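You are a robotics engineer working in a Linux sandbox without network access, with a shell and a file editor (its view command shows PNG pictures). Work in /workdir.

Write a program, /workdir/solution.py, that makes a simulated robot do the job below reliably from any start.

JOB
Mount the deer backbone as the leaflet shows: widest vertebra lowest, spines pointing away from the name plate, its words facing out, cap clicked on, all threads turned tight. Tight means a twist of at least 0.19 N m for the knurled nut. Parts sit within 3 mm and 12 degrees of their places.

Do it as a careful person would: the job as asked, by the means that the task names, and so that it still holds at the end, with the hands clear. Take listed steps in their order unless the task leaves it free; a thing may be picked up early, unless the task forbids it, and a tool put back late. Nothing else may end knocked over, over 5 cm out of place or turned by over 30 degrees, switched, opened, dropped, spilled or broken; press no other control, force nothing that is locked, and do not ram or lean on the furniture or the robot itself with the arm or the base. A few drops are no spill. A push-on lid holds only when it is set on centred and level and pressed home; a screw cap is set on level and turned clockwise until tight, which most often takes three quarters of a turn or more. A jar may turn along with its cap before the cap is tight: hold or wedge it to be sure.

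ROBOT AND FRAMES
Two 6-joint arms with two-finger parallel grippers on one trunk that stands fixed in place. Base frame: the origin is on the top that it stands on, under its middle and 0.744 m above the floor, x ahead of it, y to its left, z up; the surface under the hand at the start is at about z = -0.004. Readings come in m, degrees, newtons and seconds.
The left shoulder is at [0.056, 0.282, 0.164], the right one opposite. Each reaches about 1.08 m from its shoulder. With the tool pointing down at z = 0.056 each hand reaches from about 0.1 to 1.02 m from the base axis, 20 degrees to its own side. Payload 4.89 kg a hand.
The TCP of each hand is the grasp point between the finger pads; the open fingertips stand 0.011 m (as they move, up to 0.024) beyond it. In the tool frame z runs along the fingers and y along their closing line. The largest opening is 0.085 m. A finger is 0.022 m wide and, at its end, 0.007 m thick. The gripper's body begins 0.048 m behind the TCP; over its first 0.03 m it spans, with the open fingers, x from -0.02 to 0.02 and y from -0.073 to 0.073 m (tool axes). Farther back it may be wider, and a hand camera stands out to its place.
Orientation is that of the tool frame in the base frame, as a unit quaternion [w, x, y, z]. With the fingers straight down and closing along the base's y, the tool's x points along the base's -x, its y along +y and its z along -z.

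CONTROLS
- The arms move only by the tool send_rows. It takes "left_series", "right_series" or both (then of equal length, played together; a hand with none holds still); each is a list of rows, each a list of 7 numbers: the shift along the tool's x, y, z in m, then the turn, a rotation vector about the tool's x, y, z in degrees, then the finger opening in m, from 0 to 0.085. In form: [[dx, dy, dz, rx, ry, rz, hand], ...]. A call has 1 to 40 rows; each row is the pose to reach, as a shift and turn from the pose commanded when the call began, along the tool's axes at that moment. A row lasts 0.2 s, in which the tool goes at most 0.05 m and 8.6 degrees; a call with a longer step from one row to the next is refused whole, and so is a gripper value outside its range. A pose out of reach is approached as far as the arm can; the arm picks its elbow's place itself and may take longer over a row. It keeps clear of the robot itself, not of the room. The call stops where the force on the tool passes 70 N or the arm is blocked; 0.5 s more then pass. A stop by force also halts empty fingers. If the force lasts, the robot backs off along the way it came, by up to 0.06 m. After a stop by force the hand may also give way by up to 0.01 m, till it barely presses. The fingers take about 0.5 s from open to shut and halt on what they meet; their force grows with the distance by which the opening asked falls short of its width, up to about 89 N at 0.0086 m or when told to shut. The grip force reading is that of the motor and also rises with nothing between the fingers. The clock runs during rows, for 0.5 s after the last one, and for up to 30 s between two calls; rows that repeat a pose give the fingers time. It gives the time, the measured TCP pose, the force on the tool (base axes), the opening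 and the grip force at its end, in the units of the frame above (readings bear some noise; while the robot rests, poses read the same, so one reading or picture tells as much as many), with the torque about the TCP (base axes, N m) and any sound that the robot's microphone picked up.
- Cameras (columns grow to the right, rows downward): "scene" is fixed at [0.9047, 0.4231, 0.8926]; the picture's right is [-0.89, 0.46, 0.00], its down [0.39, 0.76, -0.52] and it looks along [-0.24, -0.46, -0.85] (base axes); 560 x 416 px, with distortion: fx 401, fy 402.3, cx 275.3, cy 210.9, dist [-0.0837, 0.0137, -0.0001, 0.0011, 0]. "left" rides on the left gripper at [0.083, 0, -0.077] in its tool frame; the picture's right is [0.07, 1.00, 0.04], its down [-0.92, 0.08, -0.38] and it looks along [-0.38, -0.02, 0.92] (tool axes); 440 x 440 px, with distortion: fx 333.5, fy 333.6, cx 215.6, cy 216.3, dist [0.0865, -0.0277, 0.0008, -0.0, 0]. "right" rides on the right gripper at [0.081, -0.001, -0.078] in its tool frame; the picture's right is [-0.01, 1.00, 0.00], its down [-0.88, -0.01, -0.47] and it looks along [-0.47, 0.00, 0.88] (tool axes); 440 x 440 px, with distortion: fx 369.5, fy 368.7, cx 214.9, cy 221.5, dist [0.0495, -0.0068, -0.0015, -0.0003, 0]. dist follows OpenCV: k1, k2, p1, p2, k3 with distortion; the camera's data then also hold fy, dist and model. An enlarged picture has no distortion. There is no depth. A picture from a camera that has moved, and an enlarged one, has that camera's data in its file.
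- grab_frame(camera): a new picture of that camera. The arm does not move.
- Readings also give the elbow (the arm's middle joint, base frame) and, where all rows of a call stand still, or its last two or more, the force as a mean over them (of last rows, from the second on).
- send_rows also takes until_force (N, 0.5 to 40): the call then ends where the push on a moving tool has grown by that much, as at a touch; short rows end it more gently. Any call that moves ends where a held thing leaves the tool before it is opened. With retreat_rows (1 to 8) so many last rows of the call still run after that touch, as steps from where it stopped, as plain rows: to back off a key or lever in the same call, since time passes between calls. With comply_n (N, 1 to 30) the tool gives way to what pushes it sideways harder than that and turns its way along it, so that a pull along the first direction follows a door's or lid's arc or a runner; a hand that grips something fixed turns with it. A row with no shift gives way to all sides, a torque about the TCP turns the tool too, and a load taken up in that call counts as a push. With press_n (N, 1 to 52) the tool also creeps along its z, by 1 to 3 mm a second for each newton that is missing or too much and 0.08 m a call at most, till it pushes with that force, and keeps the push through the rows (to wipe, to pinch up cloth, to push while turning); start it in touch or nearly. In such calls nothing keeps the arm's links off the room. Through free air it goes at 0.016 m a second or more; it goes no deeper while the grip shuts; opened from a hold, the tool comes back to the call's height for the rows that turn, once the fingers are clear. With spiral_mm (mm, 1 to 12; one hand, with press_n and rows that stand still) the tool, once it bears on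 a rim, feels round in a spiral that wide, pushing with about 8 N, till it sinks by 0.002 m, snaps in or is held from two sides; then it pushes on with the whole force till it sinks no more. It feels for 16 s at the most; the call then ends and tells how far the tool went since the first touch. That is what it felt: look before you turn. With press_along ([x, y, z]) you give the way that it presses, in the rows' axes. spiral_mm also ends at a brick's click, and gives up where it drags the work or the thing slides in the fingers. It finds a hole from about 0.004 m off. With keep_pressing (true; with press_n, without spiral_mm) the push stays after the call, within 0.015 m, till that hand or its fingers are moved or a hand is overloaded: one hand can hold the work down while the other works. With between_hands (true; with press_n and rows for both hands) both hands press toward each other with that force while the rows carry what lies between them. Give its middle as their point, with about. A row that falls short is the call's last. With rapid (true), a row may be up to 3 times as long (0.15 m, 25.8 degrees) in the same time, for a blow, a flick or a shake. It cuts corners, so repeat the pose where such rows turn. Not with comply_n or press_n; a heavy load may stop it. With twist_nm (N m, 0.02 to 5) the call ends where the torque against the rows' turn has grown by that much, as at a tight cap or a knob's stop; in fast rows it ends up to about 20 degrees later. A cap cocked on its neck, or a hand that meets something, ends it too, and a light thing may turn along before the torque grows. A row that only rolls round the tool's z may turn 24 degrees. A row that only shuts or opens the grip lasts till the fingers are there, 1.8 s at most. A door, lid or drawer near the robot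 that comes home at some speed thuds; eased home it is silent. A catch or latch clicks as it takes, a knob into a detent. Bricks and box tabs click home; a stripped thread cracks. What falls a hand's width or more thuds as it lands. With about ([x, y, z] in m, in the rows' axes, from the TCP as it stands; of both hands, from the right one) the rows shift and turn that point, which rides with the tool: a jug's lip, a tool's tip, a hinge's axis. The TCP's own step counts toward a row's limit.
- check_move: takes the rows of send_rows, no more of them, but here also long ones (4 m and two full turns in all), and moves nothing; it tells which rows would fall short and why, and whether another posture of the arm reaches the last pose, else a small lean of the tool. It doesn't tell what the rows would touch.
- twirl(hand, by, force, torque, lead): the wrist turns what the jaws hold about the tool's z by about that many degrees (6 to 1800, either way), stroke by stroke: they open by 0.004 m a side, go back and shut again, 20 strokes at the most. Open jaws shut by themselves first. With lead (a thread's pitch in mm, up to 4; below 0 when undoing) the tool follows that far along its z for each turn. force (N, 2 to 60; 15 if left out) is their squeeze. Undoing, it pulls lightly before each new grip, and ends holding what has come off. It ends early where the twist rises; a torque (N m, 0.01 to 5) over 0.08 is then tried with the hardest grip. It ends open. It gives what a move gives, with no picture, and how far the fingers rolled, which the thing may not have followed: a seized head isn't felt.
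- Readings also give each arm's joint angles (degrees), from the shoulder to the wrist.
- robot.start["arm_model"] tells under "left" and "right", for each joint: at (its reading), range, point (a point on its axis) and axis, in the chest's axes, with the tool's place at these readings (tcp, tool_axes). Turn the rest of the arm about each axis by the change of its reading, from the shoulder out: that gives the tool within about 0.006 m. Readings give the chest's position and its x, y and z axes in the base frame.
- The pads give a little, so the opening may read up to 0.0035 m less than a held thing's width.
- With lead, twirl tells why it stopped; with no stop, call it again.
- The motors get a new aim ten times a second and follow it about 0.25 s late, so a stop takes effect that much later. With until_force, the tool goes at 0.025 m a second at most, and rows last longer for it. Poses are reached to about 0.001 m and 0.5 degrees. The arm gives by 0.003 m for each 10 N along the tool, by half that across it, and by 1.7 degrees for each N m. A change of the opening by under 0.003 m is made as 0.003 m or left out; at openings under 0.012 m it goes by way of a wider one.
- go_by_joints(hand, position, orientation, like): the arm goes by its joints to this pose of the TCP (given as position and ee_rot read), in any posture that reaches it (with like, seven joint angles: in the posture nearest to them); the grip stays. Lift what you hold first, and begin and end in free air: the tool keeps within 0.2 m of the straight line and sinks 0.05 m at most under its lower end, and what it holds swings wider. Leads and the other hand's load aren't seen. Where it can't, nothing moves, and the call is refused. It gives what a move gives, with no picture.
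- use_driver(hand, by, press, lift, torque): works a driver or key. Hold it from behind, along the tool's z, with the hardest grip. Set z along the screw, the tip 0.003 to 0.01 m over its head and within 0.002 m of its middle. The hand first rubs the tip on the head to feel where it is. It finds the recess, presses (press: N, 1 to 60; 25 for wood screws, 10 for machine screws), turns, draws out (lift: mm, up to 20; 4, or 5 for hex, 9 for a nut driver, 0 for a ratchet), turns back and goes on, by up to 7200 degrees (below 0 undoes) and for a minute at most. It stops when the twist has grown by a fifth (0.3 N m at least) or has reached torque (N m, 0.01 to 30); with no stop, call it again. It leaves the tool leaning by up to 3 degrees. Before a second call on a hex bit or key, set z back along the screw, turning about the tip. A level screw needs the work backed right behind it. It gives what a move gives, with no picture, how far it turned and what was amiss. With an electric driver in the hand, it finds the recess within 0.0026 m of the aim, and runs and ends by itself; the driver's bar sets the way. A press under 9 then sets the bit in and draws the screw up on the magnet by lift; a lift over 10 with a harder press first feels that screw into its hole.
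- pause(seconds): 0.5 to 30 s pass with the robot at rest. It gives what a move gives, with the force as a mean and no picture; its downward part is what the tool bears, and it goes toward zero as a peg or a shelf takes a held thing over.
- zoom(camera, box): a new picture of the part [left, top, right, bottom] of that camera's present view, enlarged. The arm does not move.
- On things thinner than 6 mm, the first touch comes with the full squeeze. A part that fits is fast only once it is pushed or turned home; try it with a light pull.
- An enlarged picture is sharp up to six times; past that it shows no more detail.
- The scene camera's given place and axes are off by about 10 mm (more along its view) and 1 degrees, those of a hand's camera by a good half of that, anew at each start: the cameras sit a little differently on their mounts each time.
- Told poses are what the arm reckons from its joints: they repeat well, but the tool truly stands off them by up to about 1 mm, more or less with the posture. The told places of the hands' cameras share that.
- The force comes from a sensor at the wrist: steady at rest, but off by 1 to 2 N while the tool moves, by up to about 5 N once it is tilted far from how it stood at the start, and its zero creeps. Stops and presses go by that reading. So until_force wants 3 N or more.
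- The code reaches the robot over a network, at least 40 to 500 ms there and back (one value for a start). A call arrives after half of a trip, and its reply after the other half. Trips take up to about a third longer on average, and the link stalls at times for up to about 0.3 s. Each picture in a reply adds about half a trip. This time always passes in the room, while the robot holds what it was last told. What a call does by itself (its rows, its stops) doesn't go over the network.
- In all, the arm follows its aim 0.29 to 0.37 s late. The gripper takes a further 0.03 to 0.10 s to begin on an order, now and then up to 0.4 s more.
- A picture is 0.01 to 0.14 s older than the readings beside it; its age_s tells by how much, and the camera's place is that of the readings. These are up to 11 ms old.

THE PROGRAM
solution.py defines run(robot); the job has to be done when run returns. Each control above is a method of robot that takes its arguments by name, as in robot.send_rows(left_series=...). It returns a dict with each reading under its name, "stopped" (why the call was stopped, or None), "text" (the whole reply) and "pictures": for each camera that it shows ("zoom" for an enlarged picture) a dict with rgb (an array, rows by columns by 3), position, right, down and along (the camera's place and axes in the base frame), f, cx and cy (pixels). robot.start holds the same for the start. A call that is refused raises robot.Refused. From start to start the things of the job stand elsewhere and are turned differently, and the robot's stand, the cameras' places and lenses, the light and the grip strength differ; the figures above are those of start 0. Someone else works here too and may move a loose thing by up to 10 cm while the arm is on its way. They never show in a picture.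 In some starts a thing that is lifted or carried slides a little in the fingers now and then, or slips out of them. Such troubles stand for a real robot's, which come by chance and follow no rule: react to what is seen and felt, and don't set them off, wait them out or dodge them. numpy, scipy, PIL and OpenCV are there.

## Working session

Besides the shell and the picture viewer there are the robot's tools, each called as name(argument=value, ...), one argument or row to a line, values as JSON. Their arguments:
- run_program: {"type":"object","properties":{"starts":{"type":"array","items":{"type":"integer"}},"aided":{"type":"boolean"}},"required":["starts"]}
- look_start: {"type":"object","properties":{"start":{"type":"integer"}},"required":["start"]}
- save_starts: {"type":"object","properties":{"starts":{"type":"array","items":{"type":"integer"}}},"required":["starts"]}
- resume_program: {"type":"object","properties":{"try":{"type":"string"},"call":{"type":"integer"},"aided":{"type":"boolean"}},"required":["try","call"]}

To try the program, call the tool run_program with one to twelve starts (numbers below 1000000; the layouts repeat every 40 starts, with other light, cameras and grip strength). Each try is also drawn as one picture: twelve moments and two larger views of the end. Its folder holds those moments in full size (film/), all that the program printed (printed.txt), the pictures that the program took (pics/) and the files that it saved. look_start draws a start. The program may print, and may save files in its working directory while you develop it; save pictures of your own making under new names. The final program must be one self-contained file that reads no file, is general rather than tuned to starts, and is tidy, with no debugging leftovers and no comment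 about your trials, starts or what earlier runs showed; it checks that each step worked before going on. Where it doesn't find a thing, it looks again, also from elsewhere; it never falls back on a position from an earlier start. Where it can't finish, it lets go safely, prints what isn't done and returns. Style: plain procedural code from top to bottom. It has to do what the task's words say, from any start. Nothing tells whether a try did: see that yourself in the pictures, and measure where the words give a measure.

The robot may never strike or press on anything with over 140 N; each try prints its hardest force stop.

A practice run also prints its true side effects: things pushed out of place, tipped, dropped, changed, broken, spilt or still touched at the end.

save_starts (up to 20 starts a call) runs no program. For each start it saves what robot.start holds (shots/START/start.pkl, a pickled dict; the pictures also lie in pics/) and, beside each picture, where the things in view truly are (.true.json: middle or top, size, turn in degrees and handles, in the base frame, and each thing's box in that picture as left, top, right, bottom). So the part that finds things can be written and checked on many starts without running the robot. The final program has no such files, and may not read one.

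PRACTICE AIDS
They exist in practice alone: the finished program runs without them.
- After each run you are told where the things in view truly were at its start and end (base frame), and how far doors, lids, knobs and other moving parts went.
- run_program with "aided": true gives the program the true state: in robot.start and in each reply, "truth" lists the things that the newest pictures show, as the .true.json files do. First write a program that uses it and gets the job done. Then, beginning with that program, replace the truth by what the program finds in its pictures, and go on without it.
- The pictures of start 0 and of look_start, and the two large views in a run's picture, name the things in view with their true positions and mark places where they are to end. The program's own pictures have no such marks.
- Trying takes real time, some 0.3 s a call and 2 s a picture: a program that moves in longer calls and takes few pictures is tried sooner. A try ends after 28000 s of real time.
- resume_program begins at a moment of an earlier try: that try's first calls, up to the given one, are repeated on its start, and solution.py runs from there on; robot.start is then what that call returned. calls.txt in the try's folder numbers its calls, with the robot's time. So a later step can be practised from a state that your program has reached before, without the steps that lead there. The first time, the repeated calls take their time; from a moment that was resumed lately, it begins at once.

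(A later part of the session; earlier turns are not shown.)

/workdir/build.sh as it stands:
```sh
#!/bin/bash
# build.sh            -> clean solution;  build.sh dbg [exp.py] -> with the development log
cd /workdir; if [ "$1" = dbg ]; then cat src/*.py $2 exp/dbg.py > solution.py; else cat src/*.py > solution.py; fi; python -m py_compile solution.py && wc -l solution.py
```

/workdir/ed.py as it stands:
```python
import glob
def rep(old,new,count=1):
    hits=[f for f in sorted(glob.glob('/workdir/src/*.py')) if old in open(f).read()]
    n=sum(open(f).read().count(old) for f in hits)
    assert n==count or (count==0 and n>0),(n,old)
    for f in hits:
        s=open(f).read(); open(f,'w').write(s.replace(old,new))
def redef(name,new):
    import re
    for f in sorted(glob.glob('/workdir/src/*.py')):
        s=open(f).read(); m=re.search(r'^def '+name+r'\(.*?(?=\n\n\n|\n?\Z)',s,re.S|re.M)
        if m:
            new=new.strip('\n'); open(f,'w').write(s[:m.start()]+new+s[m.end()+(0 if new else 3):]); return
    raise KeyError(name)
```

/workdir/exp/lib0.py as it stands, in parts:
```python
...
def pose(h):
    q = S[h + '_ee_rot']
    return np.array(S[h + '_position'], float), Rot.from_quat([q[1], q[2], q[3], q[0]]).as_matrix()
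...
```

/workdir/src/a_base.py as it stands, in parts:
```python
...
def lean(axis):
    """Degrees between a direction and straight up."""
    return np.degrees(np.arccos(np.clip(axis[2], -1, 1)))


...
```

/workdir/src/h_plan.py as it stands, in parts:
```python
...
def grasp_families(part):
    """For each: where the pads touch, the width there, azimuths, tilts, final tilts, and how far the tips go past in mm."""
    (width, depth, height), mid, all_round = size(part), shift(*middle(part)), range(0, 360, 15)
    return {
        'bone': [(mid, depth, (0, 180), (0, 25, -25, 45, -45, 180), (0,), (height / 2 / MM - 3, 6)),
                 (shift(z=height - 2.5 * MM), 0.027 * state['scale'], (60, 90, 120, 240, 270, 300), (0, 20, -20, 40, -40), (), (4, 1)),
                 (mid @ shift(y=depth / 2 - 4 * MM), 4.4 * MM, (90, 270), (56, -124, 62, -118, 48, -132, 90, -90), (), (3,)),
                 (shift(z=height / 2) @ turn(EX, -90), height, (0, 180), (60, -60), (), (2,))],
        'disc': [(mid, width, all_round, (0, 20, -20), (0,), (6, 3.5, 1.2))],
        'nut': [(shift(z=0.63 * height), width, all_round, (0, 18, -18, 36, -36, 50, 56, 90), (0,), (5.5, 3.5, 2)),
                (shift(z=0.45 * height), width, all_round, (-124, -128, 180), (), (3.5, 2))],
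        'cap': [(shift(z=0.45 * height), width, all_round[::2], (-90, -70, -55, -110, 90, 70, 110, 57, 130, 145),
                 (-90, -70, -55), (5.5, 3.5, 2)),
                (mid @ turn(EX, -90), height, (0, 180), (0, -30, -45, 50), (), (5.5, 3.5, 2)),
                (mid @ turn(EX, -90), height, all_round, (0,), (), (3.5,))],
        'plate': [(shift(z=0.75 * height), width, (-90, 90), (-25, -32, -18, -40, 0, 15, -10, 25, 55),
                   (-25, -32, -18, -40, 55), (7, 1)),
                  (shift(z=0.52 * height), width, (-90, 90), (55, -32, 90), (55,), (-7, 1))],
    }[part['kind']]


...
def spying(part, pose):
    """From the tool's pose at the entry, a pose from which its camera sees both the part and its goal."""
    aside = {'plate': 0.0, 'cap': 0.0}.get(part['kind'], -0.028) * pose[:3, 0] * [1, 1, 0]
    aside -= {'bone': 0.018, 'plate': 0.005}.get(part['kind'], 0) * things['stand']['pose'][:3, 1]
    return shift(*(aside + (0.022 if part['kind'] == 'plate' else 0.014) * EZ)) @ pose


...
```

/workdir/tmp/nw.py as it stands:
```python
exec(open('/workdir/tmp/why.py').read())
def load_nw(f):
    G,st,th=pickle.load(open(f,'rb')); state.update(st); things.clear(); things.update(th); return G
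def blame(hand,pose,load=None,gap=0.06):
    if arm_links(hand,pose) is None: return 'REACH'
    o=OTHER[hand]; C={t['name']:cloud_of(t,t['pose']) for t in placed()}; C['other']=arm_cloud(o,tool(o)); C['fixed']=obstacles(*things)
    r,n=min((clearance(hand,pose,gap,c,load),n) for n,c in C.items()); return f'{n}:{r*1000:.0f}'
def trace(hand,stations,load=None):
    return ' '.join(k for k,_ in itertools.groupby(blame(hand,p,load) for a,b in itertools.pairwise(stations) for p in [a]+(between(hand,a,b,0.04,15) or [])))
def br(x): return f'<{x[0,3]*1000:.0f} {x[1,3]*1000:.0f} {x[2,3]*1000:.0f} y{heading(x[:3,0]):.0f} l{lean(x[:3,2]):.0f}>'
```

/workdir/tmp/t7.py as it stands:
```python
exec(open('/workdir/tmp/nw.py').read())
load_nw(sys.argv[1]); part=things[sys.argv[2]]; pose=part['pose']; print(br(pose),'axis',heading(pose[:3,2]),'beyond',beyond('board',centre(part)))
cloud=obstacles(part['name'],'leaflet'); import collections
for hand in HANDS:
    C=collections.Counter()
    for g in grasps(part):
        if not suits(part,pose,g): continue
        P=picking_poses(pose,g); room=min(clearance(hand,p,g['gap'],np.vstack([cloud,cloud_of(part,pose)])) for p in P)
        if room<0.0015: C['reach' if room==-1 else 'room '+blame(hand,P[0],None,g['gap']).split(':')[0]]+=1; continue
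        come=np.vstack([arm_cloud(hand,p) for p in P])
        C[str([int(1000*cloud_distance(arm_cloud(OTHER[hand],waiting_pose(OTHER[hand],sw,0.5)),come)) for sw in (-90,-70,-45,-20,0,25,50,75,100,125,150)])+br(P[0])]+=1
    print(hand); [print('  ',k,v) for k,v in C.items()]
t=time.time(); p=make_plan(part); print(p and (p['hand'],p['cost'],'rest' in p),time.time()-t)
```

```bash
cd /workdir && cat src/b_things.py src/f_find.py
```

```text
# ---------------------------------------------------------------- the things' shapes
# A shape is made of convex solids and of marks: loops on or just under a face, such as the rim of a bore.
# Sizes are nominal, in mm; the kit's true scale is measured on the stand. A part's frame lies at the lower end of
# its bore, z along the bore. Assembled, all frames share the stand's axes: spines along +y, slot and words toward -y.

BOARD_THICKNESS = 9 * MM
SLATE_TOP, COLLAR_TOP, ROD_TOP = 20.2 * MM, 30.5 * MM, 251.2 * MM
SLOT_Y, SLOT_TOP, SLOT_FLOOR = -42.3 * MM, 29.2 * MM, 21.5 * MM
PAST_SHOULDER = 35 * MM  # this far down the rod, a part is on its square
NUT_THREAD = 6 * MM  # the last of the nut's way, which it has to be turned
CAP_LOOSE = 7 * MM  # how far the cap goes on before it has to be pressed


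def ring(radius, z, count=32):
    angles = np.arange(count) * 2 * np.pi / count
    return np.c_[radius * np.cos(angles), radius * np.sin(angles), np.full(count, z)]


def rectangle(width, depth, z, y=0):
    return np.array([[i * width / 2, y + j * depth / 2, z] for i, j in ((-1, -1), (1, -1), (1, 1), (-1, 1))])


def block(width, depth, bottom, top, y=0):
    return np.vstack([rectangle(width, depth, bottom, y), rectangle(width, depth, top, y)])


def lathe(*profile):
    return np.vstack([ring(radius, z) for radius, z in profile])


def ball(centre, radii):
    return np.vstack([ring(np.cos(rise), np.sin(rise), 10) for rise in np.radians([-72, -36, 0, 36, 72])]) * radii + centre


def post(x, y, z, radius, half_height):
    """An upright spindle. The hull of two of them is a blade."""
    return np.vstack([ring(radius * girth, z + half_height * rise, 6)
                      for girth, rise in ((0.4, -1), (1, -0.6), (1, 0.6), (0.4, 1))]) + [x, y, 0]


def stand_shape():
    slate, collar, shoulder, top = 20.16, 30.50, 221.31, 251.19
    slot_y, slot_top, rod, tip, lip = -42.30, 29.24, 5.90, 2.51, 2.08
    solids = [block(147, 107.87, 0, slate), block(70.71, 13.61, slate, slot_top, slot_y),
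              lathe((19.7, slate), (19.7, 24.69), (13.27, collar)),
              np.vstack([block(rod, rod, collar, shoulder), rectangle(3, 3, 223.11)]),
              lathe((tip, 220), (tip, top - 1), (tip - 0.5, top - 0.3), (1.2, top))]
    width, depth = 59.80, 3.41
    marks = [(rectangle(width + lip, depth + lip, slot_top, slot_y), EZ, 0), (rectangle(width, depth, slot_top - 1.01, slot_y), EZ, 1.5)]
    return solids, marks


def disc_shape():
    radius, height, bore, rim = 12.31, 5.90, 4.55, 5.59
    marks = [(ring(rim, height), EZ, 0), (ring(bore, height - 1), EZ, 1), (ring(rim, 0), -EZ, 0), (ring(bore, 1), -EZ, 1)]
    return [lathe((radius, 0), (radius, height))], marks


def nut_shape():
    radius, face, boss, height, bore, rim = 13.79, 12.88, 3.71, 13.63, 2.77, 3.05
    wheel = lathe((face, boss), (radius, boss + 1), (radius, height - 1), (face, height))
    marks = [(ring(rim, height), EZ, 0), (ring(bore, height - 0.5), EZ, 1), (ring(bore + 1, 0), -EZ, 0), (ring(bore, 1), -EZ, 1)]
    return [wheel, lathe((8.5, 0), (8.5, boss))], marks


def cap_shape():
    return [lathe((6.63, 0), (7.30, 5), (7.31, 9), (6.73, 13), (4.01, 17), (0.5, 18.73))], []


def plate_shape():
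    label = rectangle(55.17, 20.75, -1.5, 19.43)[:, [0, 2, 1]]
    return [block(58.43, 2.96, 0, 31.4)], [(label, -EY, 0)]


def holder_shape():
    return [block(70.7, 13.6, 0, 9)], []


def bone_shape(rank):
    height, reach, length = 29.42 - 0.98 * rank, 60.91 - 7.36 * rank, 39.07 + 0.97 * rank
    radius, face, waist, level = 13.51, 12.82, 9.21, height / 2
    body = [lathe((face, 0), (radius, 1.5), (radius, 3), (waist, 8)), lathe((waist, 2), (waist, height - 2)),
            lathe((waist, height - 8), (radius, height - 3), (radius, height - 1.5), (face, height))]
    elbow = post(0.57 * reach + 4.31, -0.43, level - 0.22, 1.77, 4.81)
    corner, fork = post(8.54, 17.43, level + 0.11, 2.87, 7.55), post(0, 25.20, level + 0.92, 2.47, 6.85)
    half = [np.vstack([post(10, 4.86, level - 0.22, 3.12, 1.43), elbow]),
            np.vstack([elbow, post(reach, -7.81, level + 2.60, 1.45, 5.97)]),
            np.vstack([post(9.53, 8, level + 0.56, 1.87, 7.63), corner]), np.vstack([corner, fork]),
            ball([12.25, 21.05, level + 7.48], [3.94, 3.44, 3.54]), ball([6.53, 24.50, level - 7.31], [2.90, 2.51, 4.12])]
    spine = np.vstack([post(0, 25, level + 0.45, 2.07, 7.25), post(0, length, level + 0.80, 2.22, 7.58)])
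    marks = [(rectangle(side, side, z), normal, depth) for side, depth in ((9.84, 0), (6.17, 1.5))
             for z, normal in ((height - depth, EZ), (depth, -EZ))]
    return body + half + [solid * [-1, 1, 1] for solid in half] + [spine], marks


def leaflet_shape():
    return [np.vstack([rectangle(420.00, 1, 1), rectangle(420.00, 1, 263.00, 150.00)])], []


def board_shape():
    return [block(823.5, 303.7, -0.1, 0)], []


def pedestal_shape():
    return [lathe((7, -8), (7, 0))], []


# For each kind: its shape, how closely that follows the real thing, and the spacing of its obstacle points.
KINDS = {'stand': (stand_shape, 0.6 * MM, 8 * MM), 'bone': (bone_shape, 0.7 * MM, 5 * MM),
         'disc': (disc_shape, 0.4 * MM, 5 * MM), 'nut': (nut_shape, 0.5 * MM, 5 * MM),
         'cap': (cap_shape, 0.4 * MM, 4 * MM), 'plate': (plate_shape, 0.5 * MM, 6 * MM),
         'holder': (holder_shape, 0.6 * MM, 7 * MM), 'pedestal': (pedestal_shape, 0.6 * MM, 7 * MM),
         'leaflet': (leaflet_shape, 5 * MM, 20 * MM), 'board': (board_shape, 3 * MM, 50 * MM)}


def surface_points(triangles, spacing):
    points = [triangles.reshape(-1, 3)]
    for a, b, c in triangles[np.ptp(triangles, axis=1).max(1) > spacing]:
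        points += [line(a, point, spacing / 2) for point in line(b, c, spacing / 2)]
    points = np.vstack(points)
    return points[np.unique(np.floor(points / spacing), axis=0, return_index=True)[1]]


@functools.cache
def shape(kind, *rank):
    """A shape's corners, the planes of its faces, its edges with their two faces each, and its marks."""
    builder, grain, spacing = KINDS[kind]
    solids, marks = builder(*rank)
    planes, firsts, edges, sides, triangles = [], [], [], [], []
    for solid in solids:
        hull = ConvexHull(solid * MM)
        firsts.append(len(planes))
        for face, (corners, neighbours) in enumerate(zip(hull.simplices, hull.neighbors)):
            for corner, neighbour in enumerate(neighbours):
                if face < neighbour and hull.equations[face, :3] @ hull.equations[neighbour, :3] < 0.99999:
                    edges.append(hull.points[np.delete(corners, corner)])
                    sides.append((len(planes) + face, len(planes) + neighbour))
        planes.extend(hull.equations)
        triangles.extend(hull.points[hull.simplices])
    planes, sides, corners = np.array(planes), np.array(sides), np.vstack(solids) * MM
    low, high = corners.min(0), corners.max(0)
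    bend = (planes[sides[:, 0], :3] * planes[sides[:, 1], :3]).sum(1)
    return {'solids': [solid * MM for solid in solids], 'planes': planes, 'firsts': firsts, 'edges': np.array(edges), 'sides': sides,
            'creases': (bend < 0.8) & (kind != 'bone'), 'size': high - low, 'middle': (low + high) / 2, 'grain': grain,
            'marks': [(np.stack([loop, np.roll(loop, 1, 0)], 1) * MM, normal, depth * MM) for loop, normal, depth in marks],
            'cloud': surface_points(np.array(triangles), spacing)}


def shape_of(thing):
    return shape('bone', thing['rank']) if thing['kind'] == 'bone' else shape(thing['kind'])


def scale_of(thing):
    return 1.0 if thing['kind'] == 'leaflet' else state['scale']


def size(thing):
    return shape_of(thing)['size'] * scale_of(thing)


def middle(thing):
    """The middle of a thing's bounding box, in its own frame."""
    return shape_of(thing)['middle'] * scale_of(thing)


def centre(thing, pose=None):
    return carry(thing['pose'] if pose is None else pose, middle(thing))


def turned_over(thing, pose, axis=EY):
    """The pose after half a turn about one of the thing's axes, which leaves its outline much the same."""
    return pose @ shift(*middle(thing)) @ turn(axis, 180) @ shift(*-middle(thing))


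def cloud_of(thing, pose):
    return balls(carry(pose, shape_of(thing)['cloud'] * scale_of(thing)), 0.0)


def placed(*but):
    """The things whose places are known, but for the board and those named."""
    return [thing for name, thing in things.items() if thing['pose'] is not None and name not in ('board', *but)]


def beyond(name, points):
    """How far outside the outline of the board or of the stand's slate the points lie; below zero within it."""
    thing = things[name]
    return (np.abs(carry(inverse(thing['pose']), points)[..., :2]) - size(thing)[:2] / 2).max(-1)


def ground(points, margin=0.0):
    """The height of what lies under the points: the stand's slate, the board or the table."""
    on_slate = things['stand']['pose'] is not None and beyond('stand', points) < min(margin, MM)
    return state['board_z'] + np.where(on_slate, SLATE_TOP * state['scale'], -BOARD_THICKNESS * (beyond('board', points) > margin))


# ---------------------------------------------------------------- finding things in pictures

def on_level(view, pixels, z):
    """Where the rays through these pixels meet the level z."""
    lens = camera(view)
    rays = np.insert((pixels - view['centre']) / view['f'], 2, 1, -1) @ lens[:3, :3].T
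    return lens[:3, 3] + rays * (z - lens[2, 3]) / np.minimum(rays[..., 2:], -0.05)


def matches(thing, guesses, view, reach, grain):
    """Each guess moved along the table to where its edges match the view best, with its score; the best first."""
    found, tinted = [], vivid(view) if thing['kind'] == 'cap' else ivory(view) if thing['kind'] == 'bone' else view
    for guess in guesses:
        edge = outline(thing, guess, view, count=130)
        pixels, score = best_shift(tinted, edge, reach, grain)
        point = centre(thing, guess)
        move = on_level(view, project(view, point) + pixels, point[2]) - point
        found.append((score * np.sqrt(edge['in_view']), shift(*move) @ guess))
    return sorted(found, key=lambda entry: -entry[0])


def patch(view, mask):
    """The view reduced to the outline of the mask's largest patch."""
    mask = cv2.morphologyEx((mask & view['open']).astype(np.uint8), cv2.MORPH_CLOSE, np.ones((3, 3)))
    mask = cv2.morphologyEx(ndimage.binary_fill_holes(mask).astype(np.uint8), cv2.MORPH_OPEN, np.ones((7, 7)))
    labels, _ = ndimage.label(mask)
    mask = labels == 1 + np.bincount(labels.ravel(), minlength=2)[1:].argmax()
    return dict(view, tones=np.dstack([np.float32(60) * mask] * 3), mask=mask, cache={})


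def green_patch(view):
    """The board's patch. Cameras have colour casts, so its green is taken from the greenest tenth of the view."""
    logs = np.log(cv2.GaussianBlur(view['rgb'].astype(np.float32), (0, 0), 0.8) + 4)
    hues = logs[..., 1:2] - logs[..., ::2]
    greenness = cv2.blur(hues, (9, 9)).min(2) * view['open']
    excess = hues - np.median(hues[greenness >= np.percentile(greenness, 90)], 0)
    return patch(view, (excess[..., 0] > -0.22) & (excess.mean(2) > -0.11) & (view['rgb'][..., 1] < 170))


def white_patch(view):
    pale = view['rgb'].min(2)
    return patch(view, pale > 0.7 * np.percentile(pale, 98))


def find_board(views):
    """The board's pose: where it covers the most green and the least else in the views. None if it isn't there."""
    board, views, guesses = things['board'], [green_patch(view) for view in views], []
    grid = np.dstack(np.meshgrid(*[np.arange(-0.8, 0.8, 0.01)] * 2, 0))
    for yaw in range(0, 180, 3):
        places = carry(upright([0.5, 0, state['board_z']], yaw), grid)
        votes = [cv2.remap(np.float32(2 * view['mask'] - 1) * view['open'], np.float32(project(view, places)), None, cv2.INTER_NEAREST)
                 for view in views]
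        cover = cv2.blur(np.mean(votes, 0), (size(board)[:2] / 0.01).astype(int), borderType=cv2.BORDER_CONSTANT)
        guesses.append((cover.max(), upright(places.reshape(-1, 3)[cover.argmax()], yaw)))
    cover, pose = max(guesses, key=lambda guess: guess[0])
    if cover < 0.3:
        return None
    for reach, scale_doubt in ((0, 0.03), (0.02, 0.02), (0, 0.01)):
        pose, support = fit(board, pose, views, (0.05, 0.05, 0, 0, 0, 3), reach, scale_doubt=scale_doubt)
    state['scale'] = np.clip(state['scale'], 0.94, 1.06)
    return pose if support.max() > 0.4 else None


def find_leaflet(views, near=None):
    """The leaflet's pose, from the white in the views; None if it isn't there. It faces the board from the robot's side."""
    leaflet, board, views = things['leaflet'], things['board']['pose'], [white_patch(view) for view in views]
    if near is None:
        near = board @ turn(EZ, 180 * (board[0, 1] > 0)) @ shift(y=size(things['board'])[1] / 2 + 0.06)
    near = upright([*near[:2, 3], state['board_z'] - BOARD_THICKNESS], heading(near[:3, 0]))
    guesses = [near @ shift(x, y) @ turn(EZ, yaw)
               for x in np.arange(-0.2, 0.21, 0.04) for y in (-0.04, 0, 0.04) for yaw in range(-16, 17, 4)]
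    found = [fit(leaflet, pose, views, (0.03, 0.03, 0, 0, 0, 5), 0.03)
             for view in views for _, pose in matches(leaflet, guesses, view, 0.03, 7 * MM)[:3]]
    pose, support = max(found, key=lambda entry: entry[1].sum())
    return pose if support.max() > 0.5 else None


def unexplained(view, but):
    """The mask of what the view shows besides the robot and the known things, but for those named and the slate's top."""
    mask, back, stand = np.ones(view['open'].shape, np.uint8), inverse(camera(view)), things['stand']
    for thing in sorted(placed(*but), key=lambda thing: thing is not stand):
        for number, solid in enumerate(shape_of(thing)['solids']):
            paint(mask, view, carry(thing['pose'], solid * scale_of(thing)), 0)
            if thing is stand and number == 0:
                paint(mask, view, carry(stand['pose'], rectangle(*size(stand)[:2] - 6 * MM, SLATE_TOP)), 1)
    for *point, radius in np.vstack([obstacles(*things)] + [link_cloud(hand, tool(hand)) for hand in HANDS]):
        if carry(back, point)[2] > radius:
            pixel, reach = project(view, point).astype(int), int(radius * pixels_per_metre(view, point))
            cv2.circle(mask, pixel, reach, 0, cv2.FILLED)
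    return ndimage.minimum_filter(mask * view['open'], 9, mode='constant') > 0


def spots(view, mask):
    """Pixels at which the view shows something small on or near the board, the most striking first."""
    blur = 6 * MM * pixels_per_metre(view, on_level(view, view['centre'], state['board_z']))
    dx, dy = gradients(vivid(view)['tones'], 1.0)
    weights = mask / np.sqrt((dx * dx + dy * dy).sum(2) + 25)
    xx, xy, yy = (cv2.GaussianBlur((a * b).sum(2) * weights, (0, 0), blur) for a, b in ((dx, dx), (dx, dy), (dy, dy)))
    corners = (xx + yy) / 2 - np.hypot((xx - yy) / 2, xy)
    peaks = mask & (corners == ndimage.maximum_filter(corners, int(4 * blur))) & (corners > 2.5 * np.median(corners[mask]))
    pixels = np.argwhere(peaks)[:, ::-1]
    astray = np.maximum(beyond('board', on_level(view, pixels, state['board_z'])) + 0.01, 0)
    order = np.argsort(-corners[peaks] / (1 + astray / 0.03))
    return pixels[order][astray[order] < 0.14]


# The ways in which each kind may rest: turned about its x and then about its y by so many degrees.
RESTS = {'stand': [(0, 0)], 'holder': [(0, 0)], 'disc': [(0, 0), (20, 0)], 'cap': [(90, 0), (70, 0), (110, 0), (0, 0)],
         'nut': [(0, 0), (18, 0), (36, 0), (54, 0), (72, 0), (90, 0), (180, 0)], 'plate': [(0, 0), (90, 0), (-90, 0)],
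         'bone': [(0, 0), (90, 7), (90, -7), (-90, 45), (-90, -45), (-90, 63), (-90, -63),
                  *ring(20, 0, 6)[:, :2], *ring(38, 0, 12)[:, :2]]}
ROUND = ('disc', 'nut', 'cap')
SEEN = 0.5
RECOGNISED = {'stand': 0.35, 'bone': 0.45, 'disc': 0.6, 'nut': 0.5, 'cap': 0.5, 'plate': 0.5, 'holder': 0.62}


def resting_poses(thing, view, pixel):
    """Every way in which the thing may rest where the view shows this pixel."""
    kind, poses = thing['kind'], []
    step = {'stand': 4, 'holder': 6, 'plate': 6, 'bone': 10, 'cap': 15}.get(kind, 30)
    for about_x, about_y in RESTS[kind]:
        rest = turn(EY, about_y) @ turn(EX, about_x) @ shift(*-middle(thing))
        rise = -cloud_of(thing, rest)[:, 2].min()
        point = on_level(view, pixel, state['board_z'] + min(rise, 0.03))
        floor = ground(point) + 0.005 * (kind == 'disc')
        point = np.r_[on_level(view, pixel, floor + min(rise, 0.03))[:2], floor + rise]
        poses += [upright(point, yaw) @ rest for yaw in range(0, 360 if about_x % 180 or kind not in ROUND else 1, step)]
    return poses


def neighbours(thing, point):
    """The things that may hide this one at this point, with their poses."""
    return [(other, other['pose']) for other in placed('leaflet')
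            if other is not thing and np.linalg.norm((centre(other) - point)[:2]) < 0.06 + max(size(other)[:2]) / 2]


def plate_face(view, pose, x, z):
    """The view's tones at these places on the plate's face, given in mm."""
    pixels = project(view, carry(pose, np.dstack([x, np.full_like(x, -1.5), z]) * MM * state['scale']))
    return cv2.remap(view['tones'], pixels.astype(np.float32), None, cv2.INTER_LINEAR, borderMode=cv2.BORDER_REPLICATE)


def legibility(view, pose):
    """How well the plate's face at this pose shows its two lines of words, dark and full of strokes; from -1 to 1."""
    if unit(camera(view)[:3, 3] - pose[:3, 3]) @ pose[:3, 1] > -0.2:
        return -1.0
    x, z = np.meshgrid(np.arange(-24, 24, 0.25), np.arange(11.5, 27, 0.25))
    dark = -plate_face(view, pose, x, z)[..., 0]
    strokes = np.abs(ndimage.gaussian_filter(dark, (2, 1.5), order=(0, 1)))
    words = (np.abs(x) < 11.4) & (z > 21) | (np.abs(x) < 18) & (np.abs(z - 14.4) < 2.2)
    bands = [unit((ndimage.gaussian_filter(image, (3, 8)) - ndimage.gaussian_filter(image, 14)).ravel())
             for image in (dark, strokes, 1.0 * words)]
    return min(bands[0] @ bands[2], bands[1] @ bands[2])


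def is_blank(view, pose):
    """Whether the plate at this pose shows as a patch of one colour, which differs from that around it."""
    x, z = np.meshgrid(np.arange(-38.0, 38), np.arange(-8.0, 42))
    face, outside = plate_face(view, pose, x, z), np.maximum(np.abs(x) - 29.2, np.abs(z - 15.7) - 15.7)
    oddness = np.linalg.norm(face - np.median(face[outside < -3], 0), axis=2)
    return np.percentile(oddness[outside < -3], 80) < 0.5 * np.percentile(oddness[outside > 3], 30)


def read_plate(plate, view, pose, support):
    """Which way round the plate is, by its words, and how well it is seen. If it lies and shows none, it is face down."""
    twins = [twin for twin in [pose] + [turned_over(plate, pose, axis) for axis in (EX, EY, EZ)] if twin[2, 2] > -0.7]
    clearness, readable = max(((legibility(view, twin), twin) for twin in twins), key=lambda entry: entry[0])
    if clearness < 0.4 and abs(pose[2, 1]) > 0.9 and is_blank(view, pose):
        return max(twins, key=lambda twin: twin[2, 1]), 0.85 * support
    return readable, (support + 2 * clearness) / 3


def is_black(view, point):
    column, row = np.clip(project(view, point), 6, np.subtract(view['open'].shape[::-1], 7)).astype(int)
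    colour = np.percentile(view['rgb'][row - 6:row + 7, column - 6:column + 7], 30, axis=(0, 1))
    return colour.max() < 130 and np.ptp(colour) < 0.4 * colour.max() + 4


def settle(thing, guess, views, reach=0.0):
    """Fit a thing that rests on the table. It is taken to be level unless a lean fits clearly better."""
    kind, others = thing['kind'], neighbours(thing, centre(thing, guess))
    if kind == 'plate' and lean(guess[:3, 2]) < 45:
        others.append((things['holder'], guess))
    if kind == 'stand':
        others += riders(guess)
    rise, tip = (0.001, 0) if kind in ('stand', 'holder') else (0.002, 2) if kind == 'plate' else (0.005, 9)
    pose, support = fit(thing, guess, views, (0.01, 0.01, rise, tip, tip, 8), reach, others)
    up, point = max(np.vstack([pose[:3, :3].T, -pose[:3, :3].T]), key=lambda axis: axis[2]), centre(thing, pose)
    if tip and lean(up) < 14:
        level = shift(*point) @ turn(unit(cross(up, EZ)), lean(up)) @ shift(*-point) @ pose
        level, level_support = fit(thing, level, views, (0.003, 0.003, rise, 0, 0, 8), 0.0, others)
        if lean(up) < 3 or is_flat_plate(thing, pose) or level_support.mean() > support.mean() - 0.03:
            pose, support = level, level_support
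    faint_edges = kind == 'nut' and is_upside_down(thing, pose) or kind == 'bone' and abs(pose[2, 2]) < 0.95
    return pose, support + faint_edges * np.minimum(0.35 * support, 0.12)


def either_way_up(part, views):
    """Fit a part as it is thought to lie, or turned over if the last view, a slanting one, shows that clearly better."""
    fits = [settle(part, part['pose'], views, 0.004)]
    if part['kind'] in ('bone', 'nut'):
        fits.append(settle(part, turned_over(part, fits[0][0]), views, 0.004))
    return fits[-1] if fits[-1][1][-1] > fits[0][1][-1] + 0.02 else fits[0]


def is_upside_down(thing, pose):
    return pose[2, 1] > 0.9 if thing['kind'] == 'plate' else lean(pose[:3, 2]) > 130


def is_flat_plate(thing, pose):
    return thing['kind'] == 'plate' and abs(pose[2, 1]) > 0.995


def is_askew(pose):
    return 5 < lean(pose[:3, 2]) % 90 < 85


def best_fit(thing, guesses, view, reach, tries):
    """Fit the thing from the likeliest of the guesses: how well it is seen, and its pose."""
    found, ranked = [], [guess for _, guess in matches(thing, guesses, view, reach, 2.2 * shape_of(thing)['grain'])]
    level = [number for number, guess in enumerate(ranked) if not is_askew(guess)]
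    for number in {*range(tries), *level[:1]}:
        pose, support = settle(thing, ranked[number], [view], 0.003)
        support -= 0.03 * is_askew(pose)
        if thing['kind'] == 'plate':
            pose, support = read_plate(thing, view, pose, support)
        if thing['kind'] == 'cap' and not is_black(view, centre(thing, pose)):
            support /= 2
        in_view = outline(thing, pose, view, others=neighbours(thing, centre(thing, pose)))['in_view']
        found.append((support[0] * min(1, 1.5 * in_view), pose))
    return max(found, key=lambda entry: entry[0])


def recognise(kinds, view, pixel):
    """What the view may show near this pixel. For each guess: how well it is seen, its kind and rank, its pose."""
    found, missing = [], [thing['rank'] for thing in things.values() if thing['kind'] == 'bone' and thing['pose'] is None]
    for kind in kinds:
        model = {'kind': kind, 'rank': missing[0] if len(missing) == 1 else 3}
        reach = min(0.04, max(size(model)) / 2 + 0.009)
        score, pose = best_fit(model, resting_poses(model, view, pixel), view, reach, 8 if kind in ('plate', 'cap') else 3)
        found.append((score, model, pose))
        if kind == 'bone' and score > 0.2:
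            top = pose @ shift(z=size(model)[2])
            leans = [np.eye(4)] + [turn(axis, 9) for axis in ring(1, 0, 8)]
            for rank in range(6):
                bone = {'kind': kind, 'rank': rank}
                score, pose = best_fit(bone, [top @ tipped @ shift(z=-size(bone)[2]) for tipped in leans], view, 0.004, 2)
                found.append((score, bone, pose))
    return found
```

```bash
cd /workdir && OMP_NUM_THREADS=1 python lv.py 045_start112 194 195 202 270 271 272 2>&1 | tail -3
```

```text
    L=pickle.load(open(d+'/log.pkl','rb')); return L
                  ~~~~^^^^^^^^^^^^^^^^^^^
FileNotFoundError: [Errno 2] No such file or directory: '/workdir/runs/045_startstart112/log.pkl'
```

View /workdir/tmp/m.png

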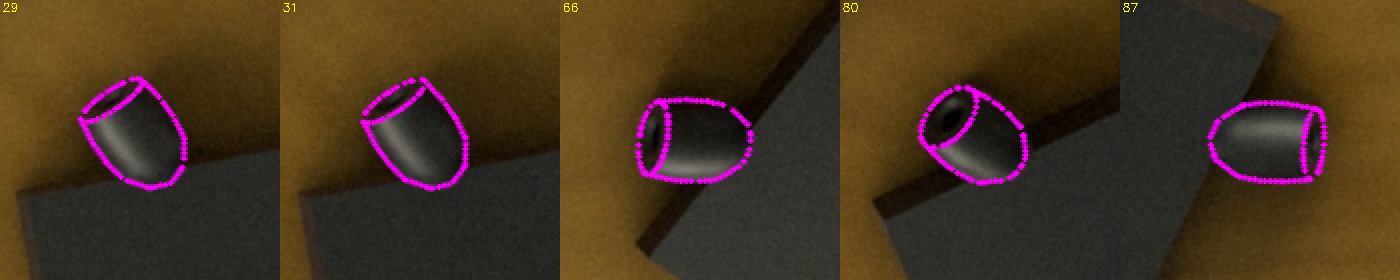

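```bash
cd /workdir && OMP_NUM_THREADS=1 python lv.py 045_112 194 195 202 270 271 272 2>&1 | tail -3
```

```text
(no output)
```

View /workdir/tmp/m.png

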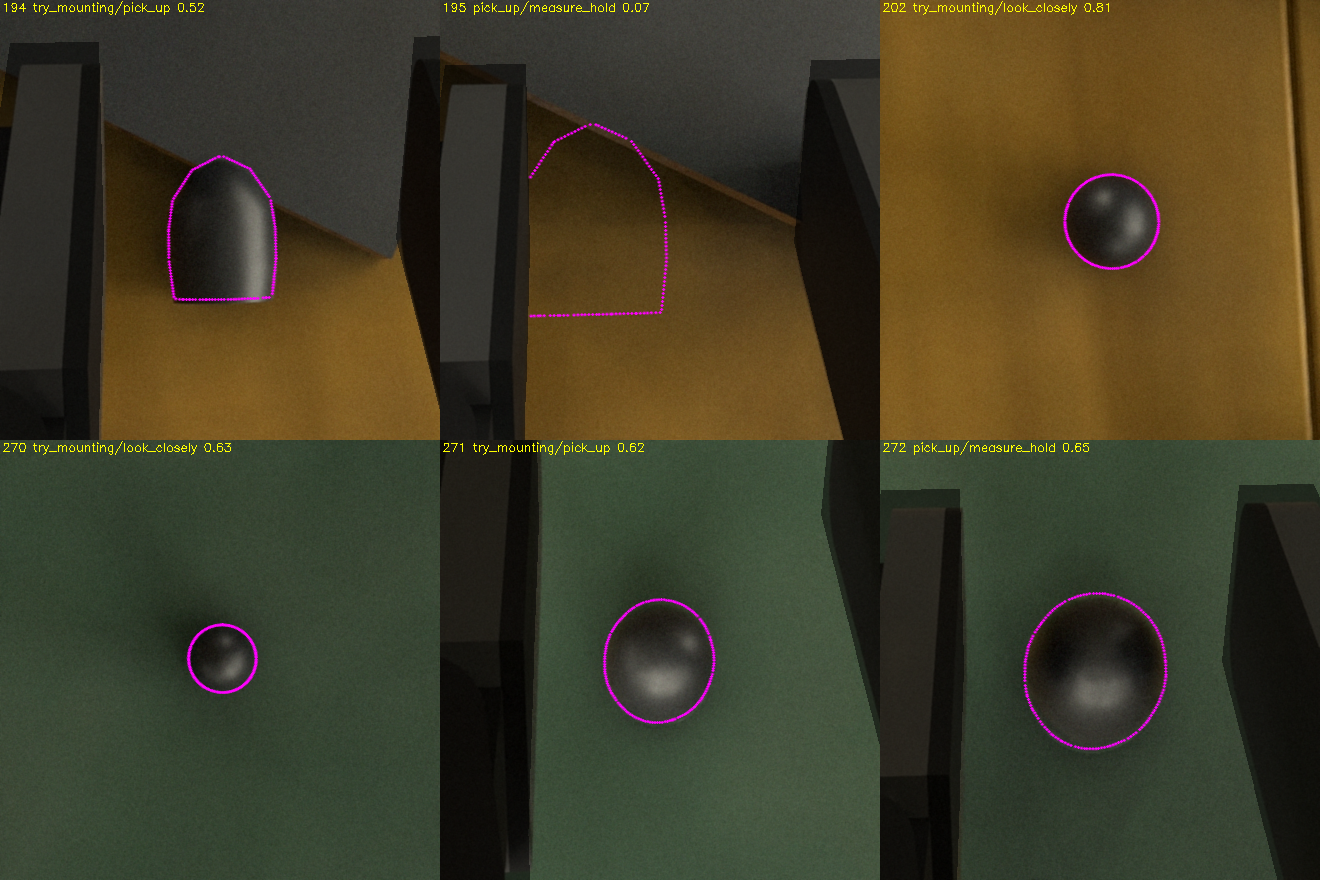

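```bash
cd /workdir && cat res.py; cat > tmp/e1.py <<'EOF'
from ed import *
rep("""all_round[::2], (-90, -70, -55, -110, 90, 70, 110, 57, 130, 145),
                 (-90, -70, -55), (5.5, 3.5, 2)),""", """all_round[::2], (-90, -70, -55, -110, 90, 70, 110, 0, 57, 130, 145, 25, -25),
                 (-90, -70, -55, 0), (5.5, 3.5, 2)),""")
rep("""    aside = {'plate': 0.0, 'cap': 0.0}.get(part['kind'], -0.028) * pose[:3, 0] * [1, 1, 0]
""", """    aside = -0.028 * (part['kind'] != 'plate' and lean(-pose[:3, 2]) < 35) * pose[:3, 0] * [1, 1, 0]
""")
EOF
PYTHONPATH=. python tmp/e1.py; ./build.sh; OMP_NUM_THREADS=1 python tmp/t7.py runs/045_start112/noway676.pkl cap | cut -c1-200 | tail -12; grep -n "upright\|'cap'" mock.py | head -20
```

```text
# res.py RUN_START CALL [extra.py] : build a dbg solution that goes on from that call with the logged state
import sys,pickle,base64,re,os,zlib,numpy as np
run,s=sys.argv[1].split('_'); c=int(sys.argv[2]); d=f'/workdir/runs/{run}_start{s}'
L=pickle.load(open(d+'/log.pkl','rb'))
t=max(float(l.split()[0]) for l in open(d+'/log.txt') if re.match(r'\s*[\d.]+ c\d+',l) and int(re.match(r'\s*[\d.]+ c(\d+)',l).group(1))<=c)
later=[v for v in L['views'] if v['t']>t]
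v=later[0] if later else L['views'][-1]
if 'fixed' in L: fixed=L['fixed']
else:
    exec(open('/workdir/dev.py').read()); wake_up(mock.Mock(int(s)))
    fixed={k:state[k] for k in ('shoulder','mount')}; fixed['lens']={h:{k:(np.zeros_like(x) if k=='rgb' else x) for k,x in p.items() if k in ('rgb','f','cx','cy','dist')} for h,p in state['lens'].items()}
blob=dict(things=v['things'],state=dict(fixed,**{k:v[k] for k in ('scale','correction','board_z','stand_z')}))
print([n for n,t in v['things'].items() if t['mounted']][-1:],'lost',[n for n,t in v['things'].items() if t['pose'] is None])
open('/workdir/exp/_resume.py','w').write(f'''

import base64, pickle, zlib
def wake_up(robot):
    blob = pickle.loads(zlib.decompress(base64.b64decode({base64.b64encode(zlib.compress(pickle.dumps(blob)))!r})))
    state.clear(); things.clear(); things.update(blob['things']); state.update(blob['state'])
    state.update(robot=robot, load=dict.fromkeys(HANDS), read={{k: v for k, v in robot.pause(seconds=0.5).items() if k.startswith(HANDS)}})
    state.update(heard='', misses=[], surveyed=True)
    for thing in things.values(): thing.setdefault('seen_by', [])
    state['aim'] = {{hand: tool(hand) for hand in HANDS}}
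    state['gap'] = {{hand: min(WIDE_OPEN, opening(hand)) for hand in HANDS}}
def survey(): pass
_persist = persist
def persist(step, record, key, tries): return record.get(key) or _persist(step, record, key, tries)
'''+(open(sys.argv[3]).read() if len(sys.argv)>3 else ''))
os.system('/workdir/build.sh dbg exp/_resume.py')
2425 solution.py
   [55, 41, 14, -33, -57, -61, -29, 15, 38, 57, 77]<62 260 25 y-25 l155> 2
   [20, -7, -51, -60, -68, -48, -2, 29, 44, 58, 74]<54 263 26 y2 l153> 2
   [26, 9, -27, -56, -64, -61, -12, 31, 57, 71, 85]<58 260 26 y125 l153> 2
   [44, 18, -25, -58, -67, -59, -28, 14, 37, 56, 76]<59 262 26 y155 l155> 2
   [28, 12, -11, -46, -62, -70, -37, -1, 22, 43, 65]<60 263 26 y-175 l157> 2
   [4, -21, -71, -86, -62, -48, -14, 12, 32, 48, 62]<54 264 26 y-28 l155> 2
   [28, 12, -10, -45, -62, -70, -37, -1, 22, 43, 65]<60 263 26 y5 l157> 2
   [3, -42, -71, -86, -61, -48, -14, 12, 32, 48, 62]<54 264 26 y152 l155> 2
   [20, -7, -51, -60, -58, -23, 6, 29, 44, 58, 74]<54 263 26 y-178 l153> 2
   [70, 53, 12, -36, -59, -61, -12, 31, 57, 77, 99]<58 260 26 y-55 l153> 2
   [52, 38, 12, -35, -58, -59, -28, 14, 37, 56, 76]<59 262 26 y-25 l155> 2
('left', np.float64(13.084857643474852), True) 16.165730476379395
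```

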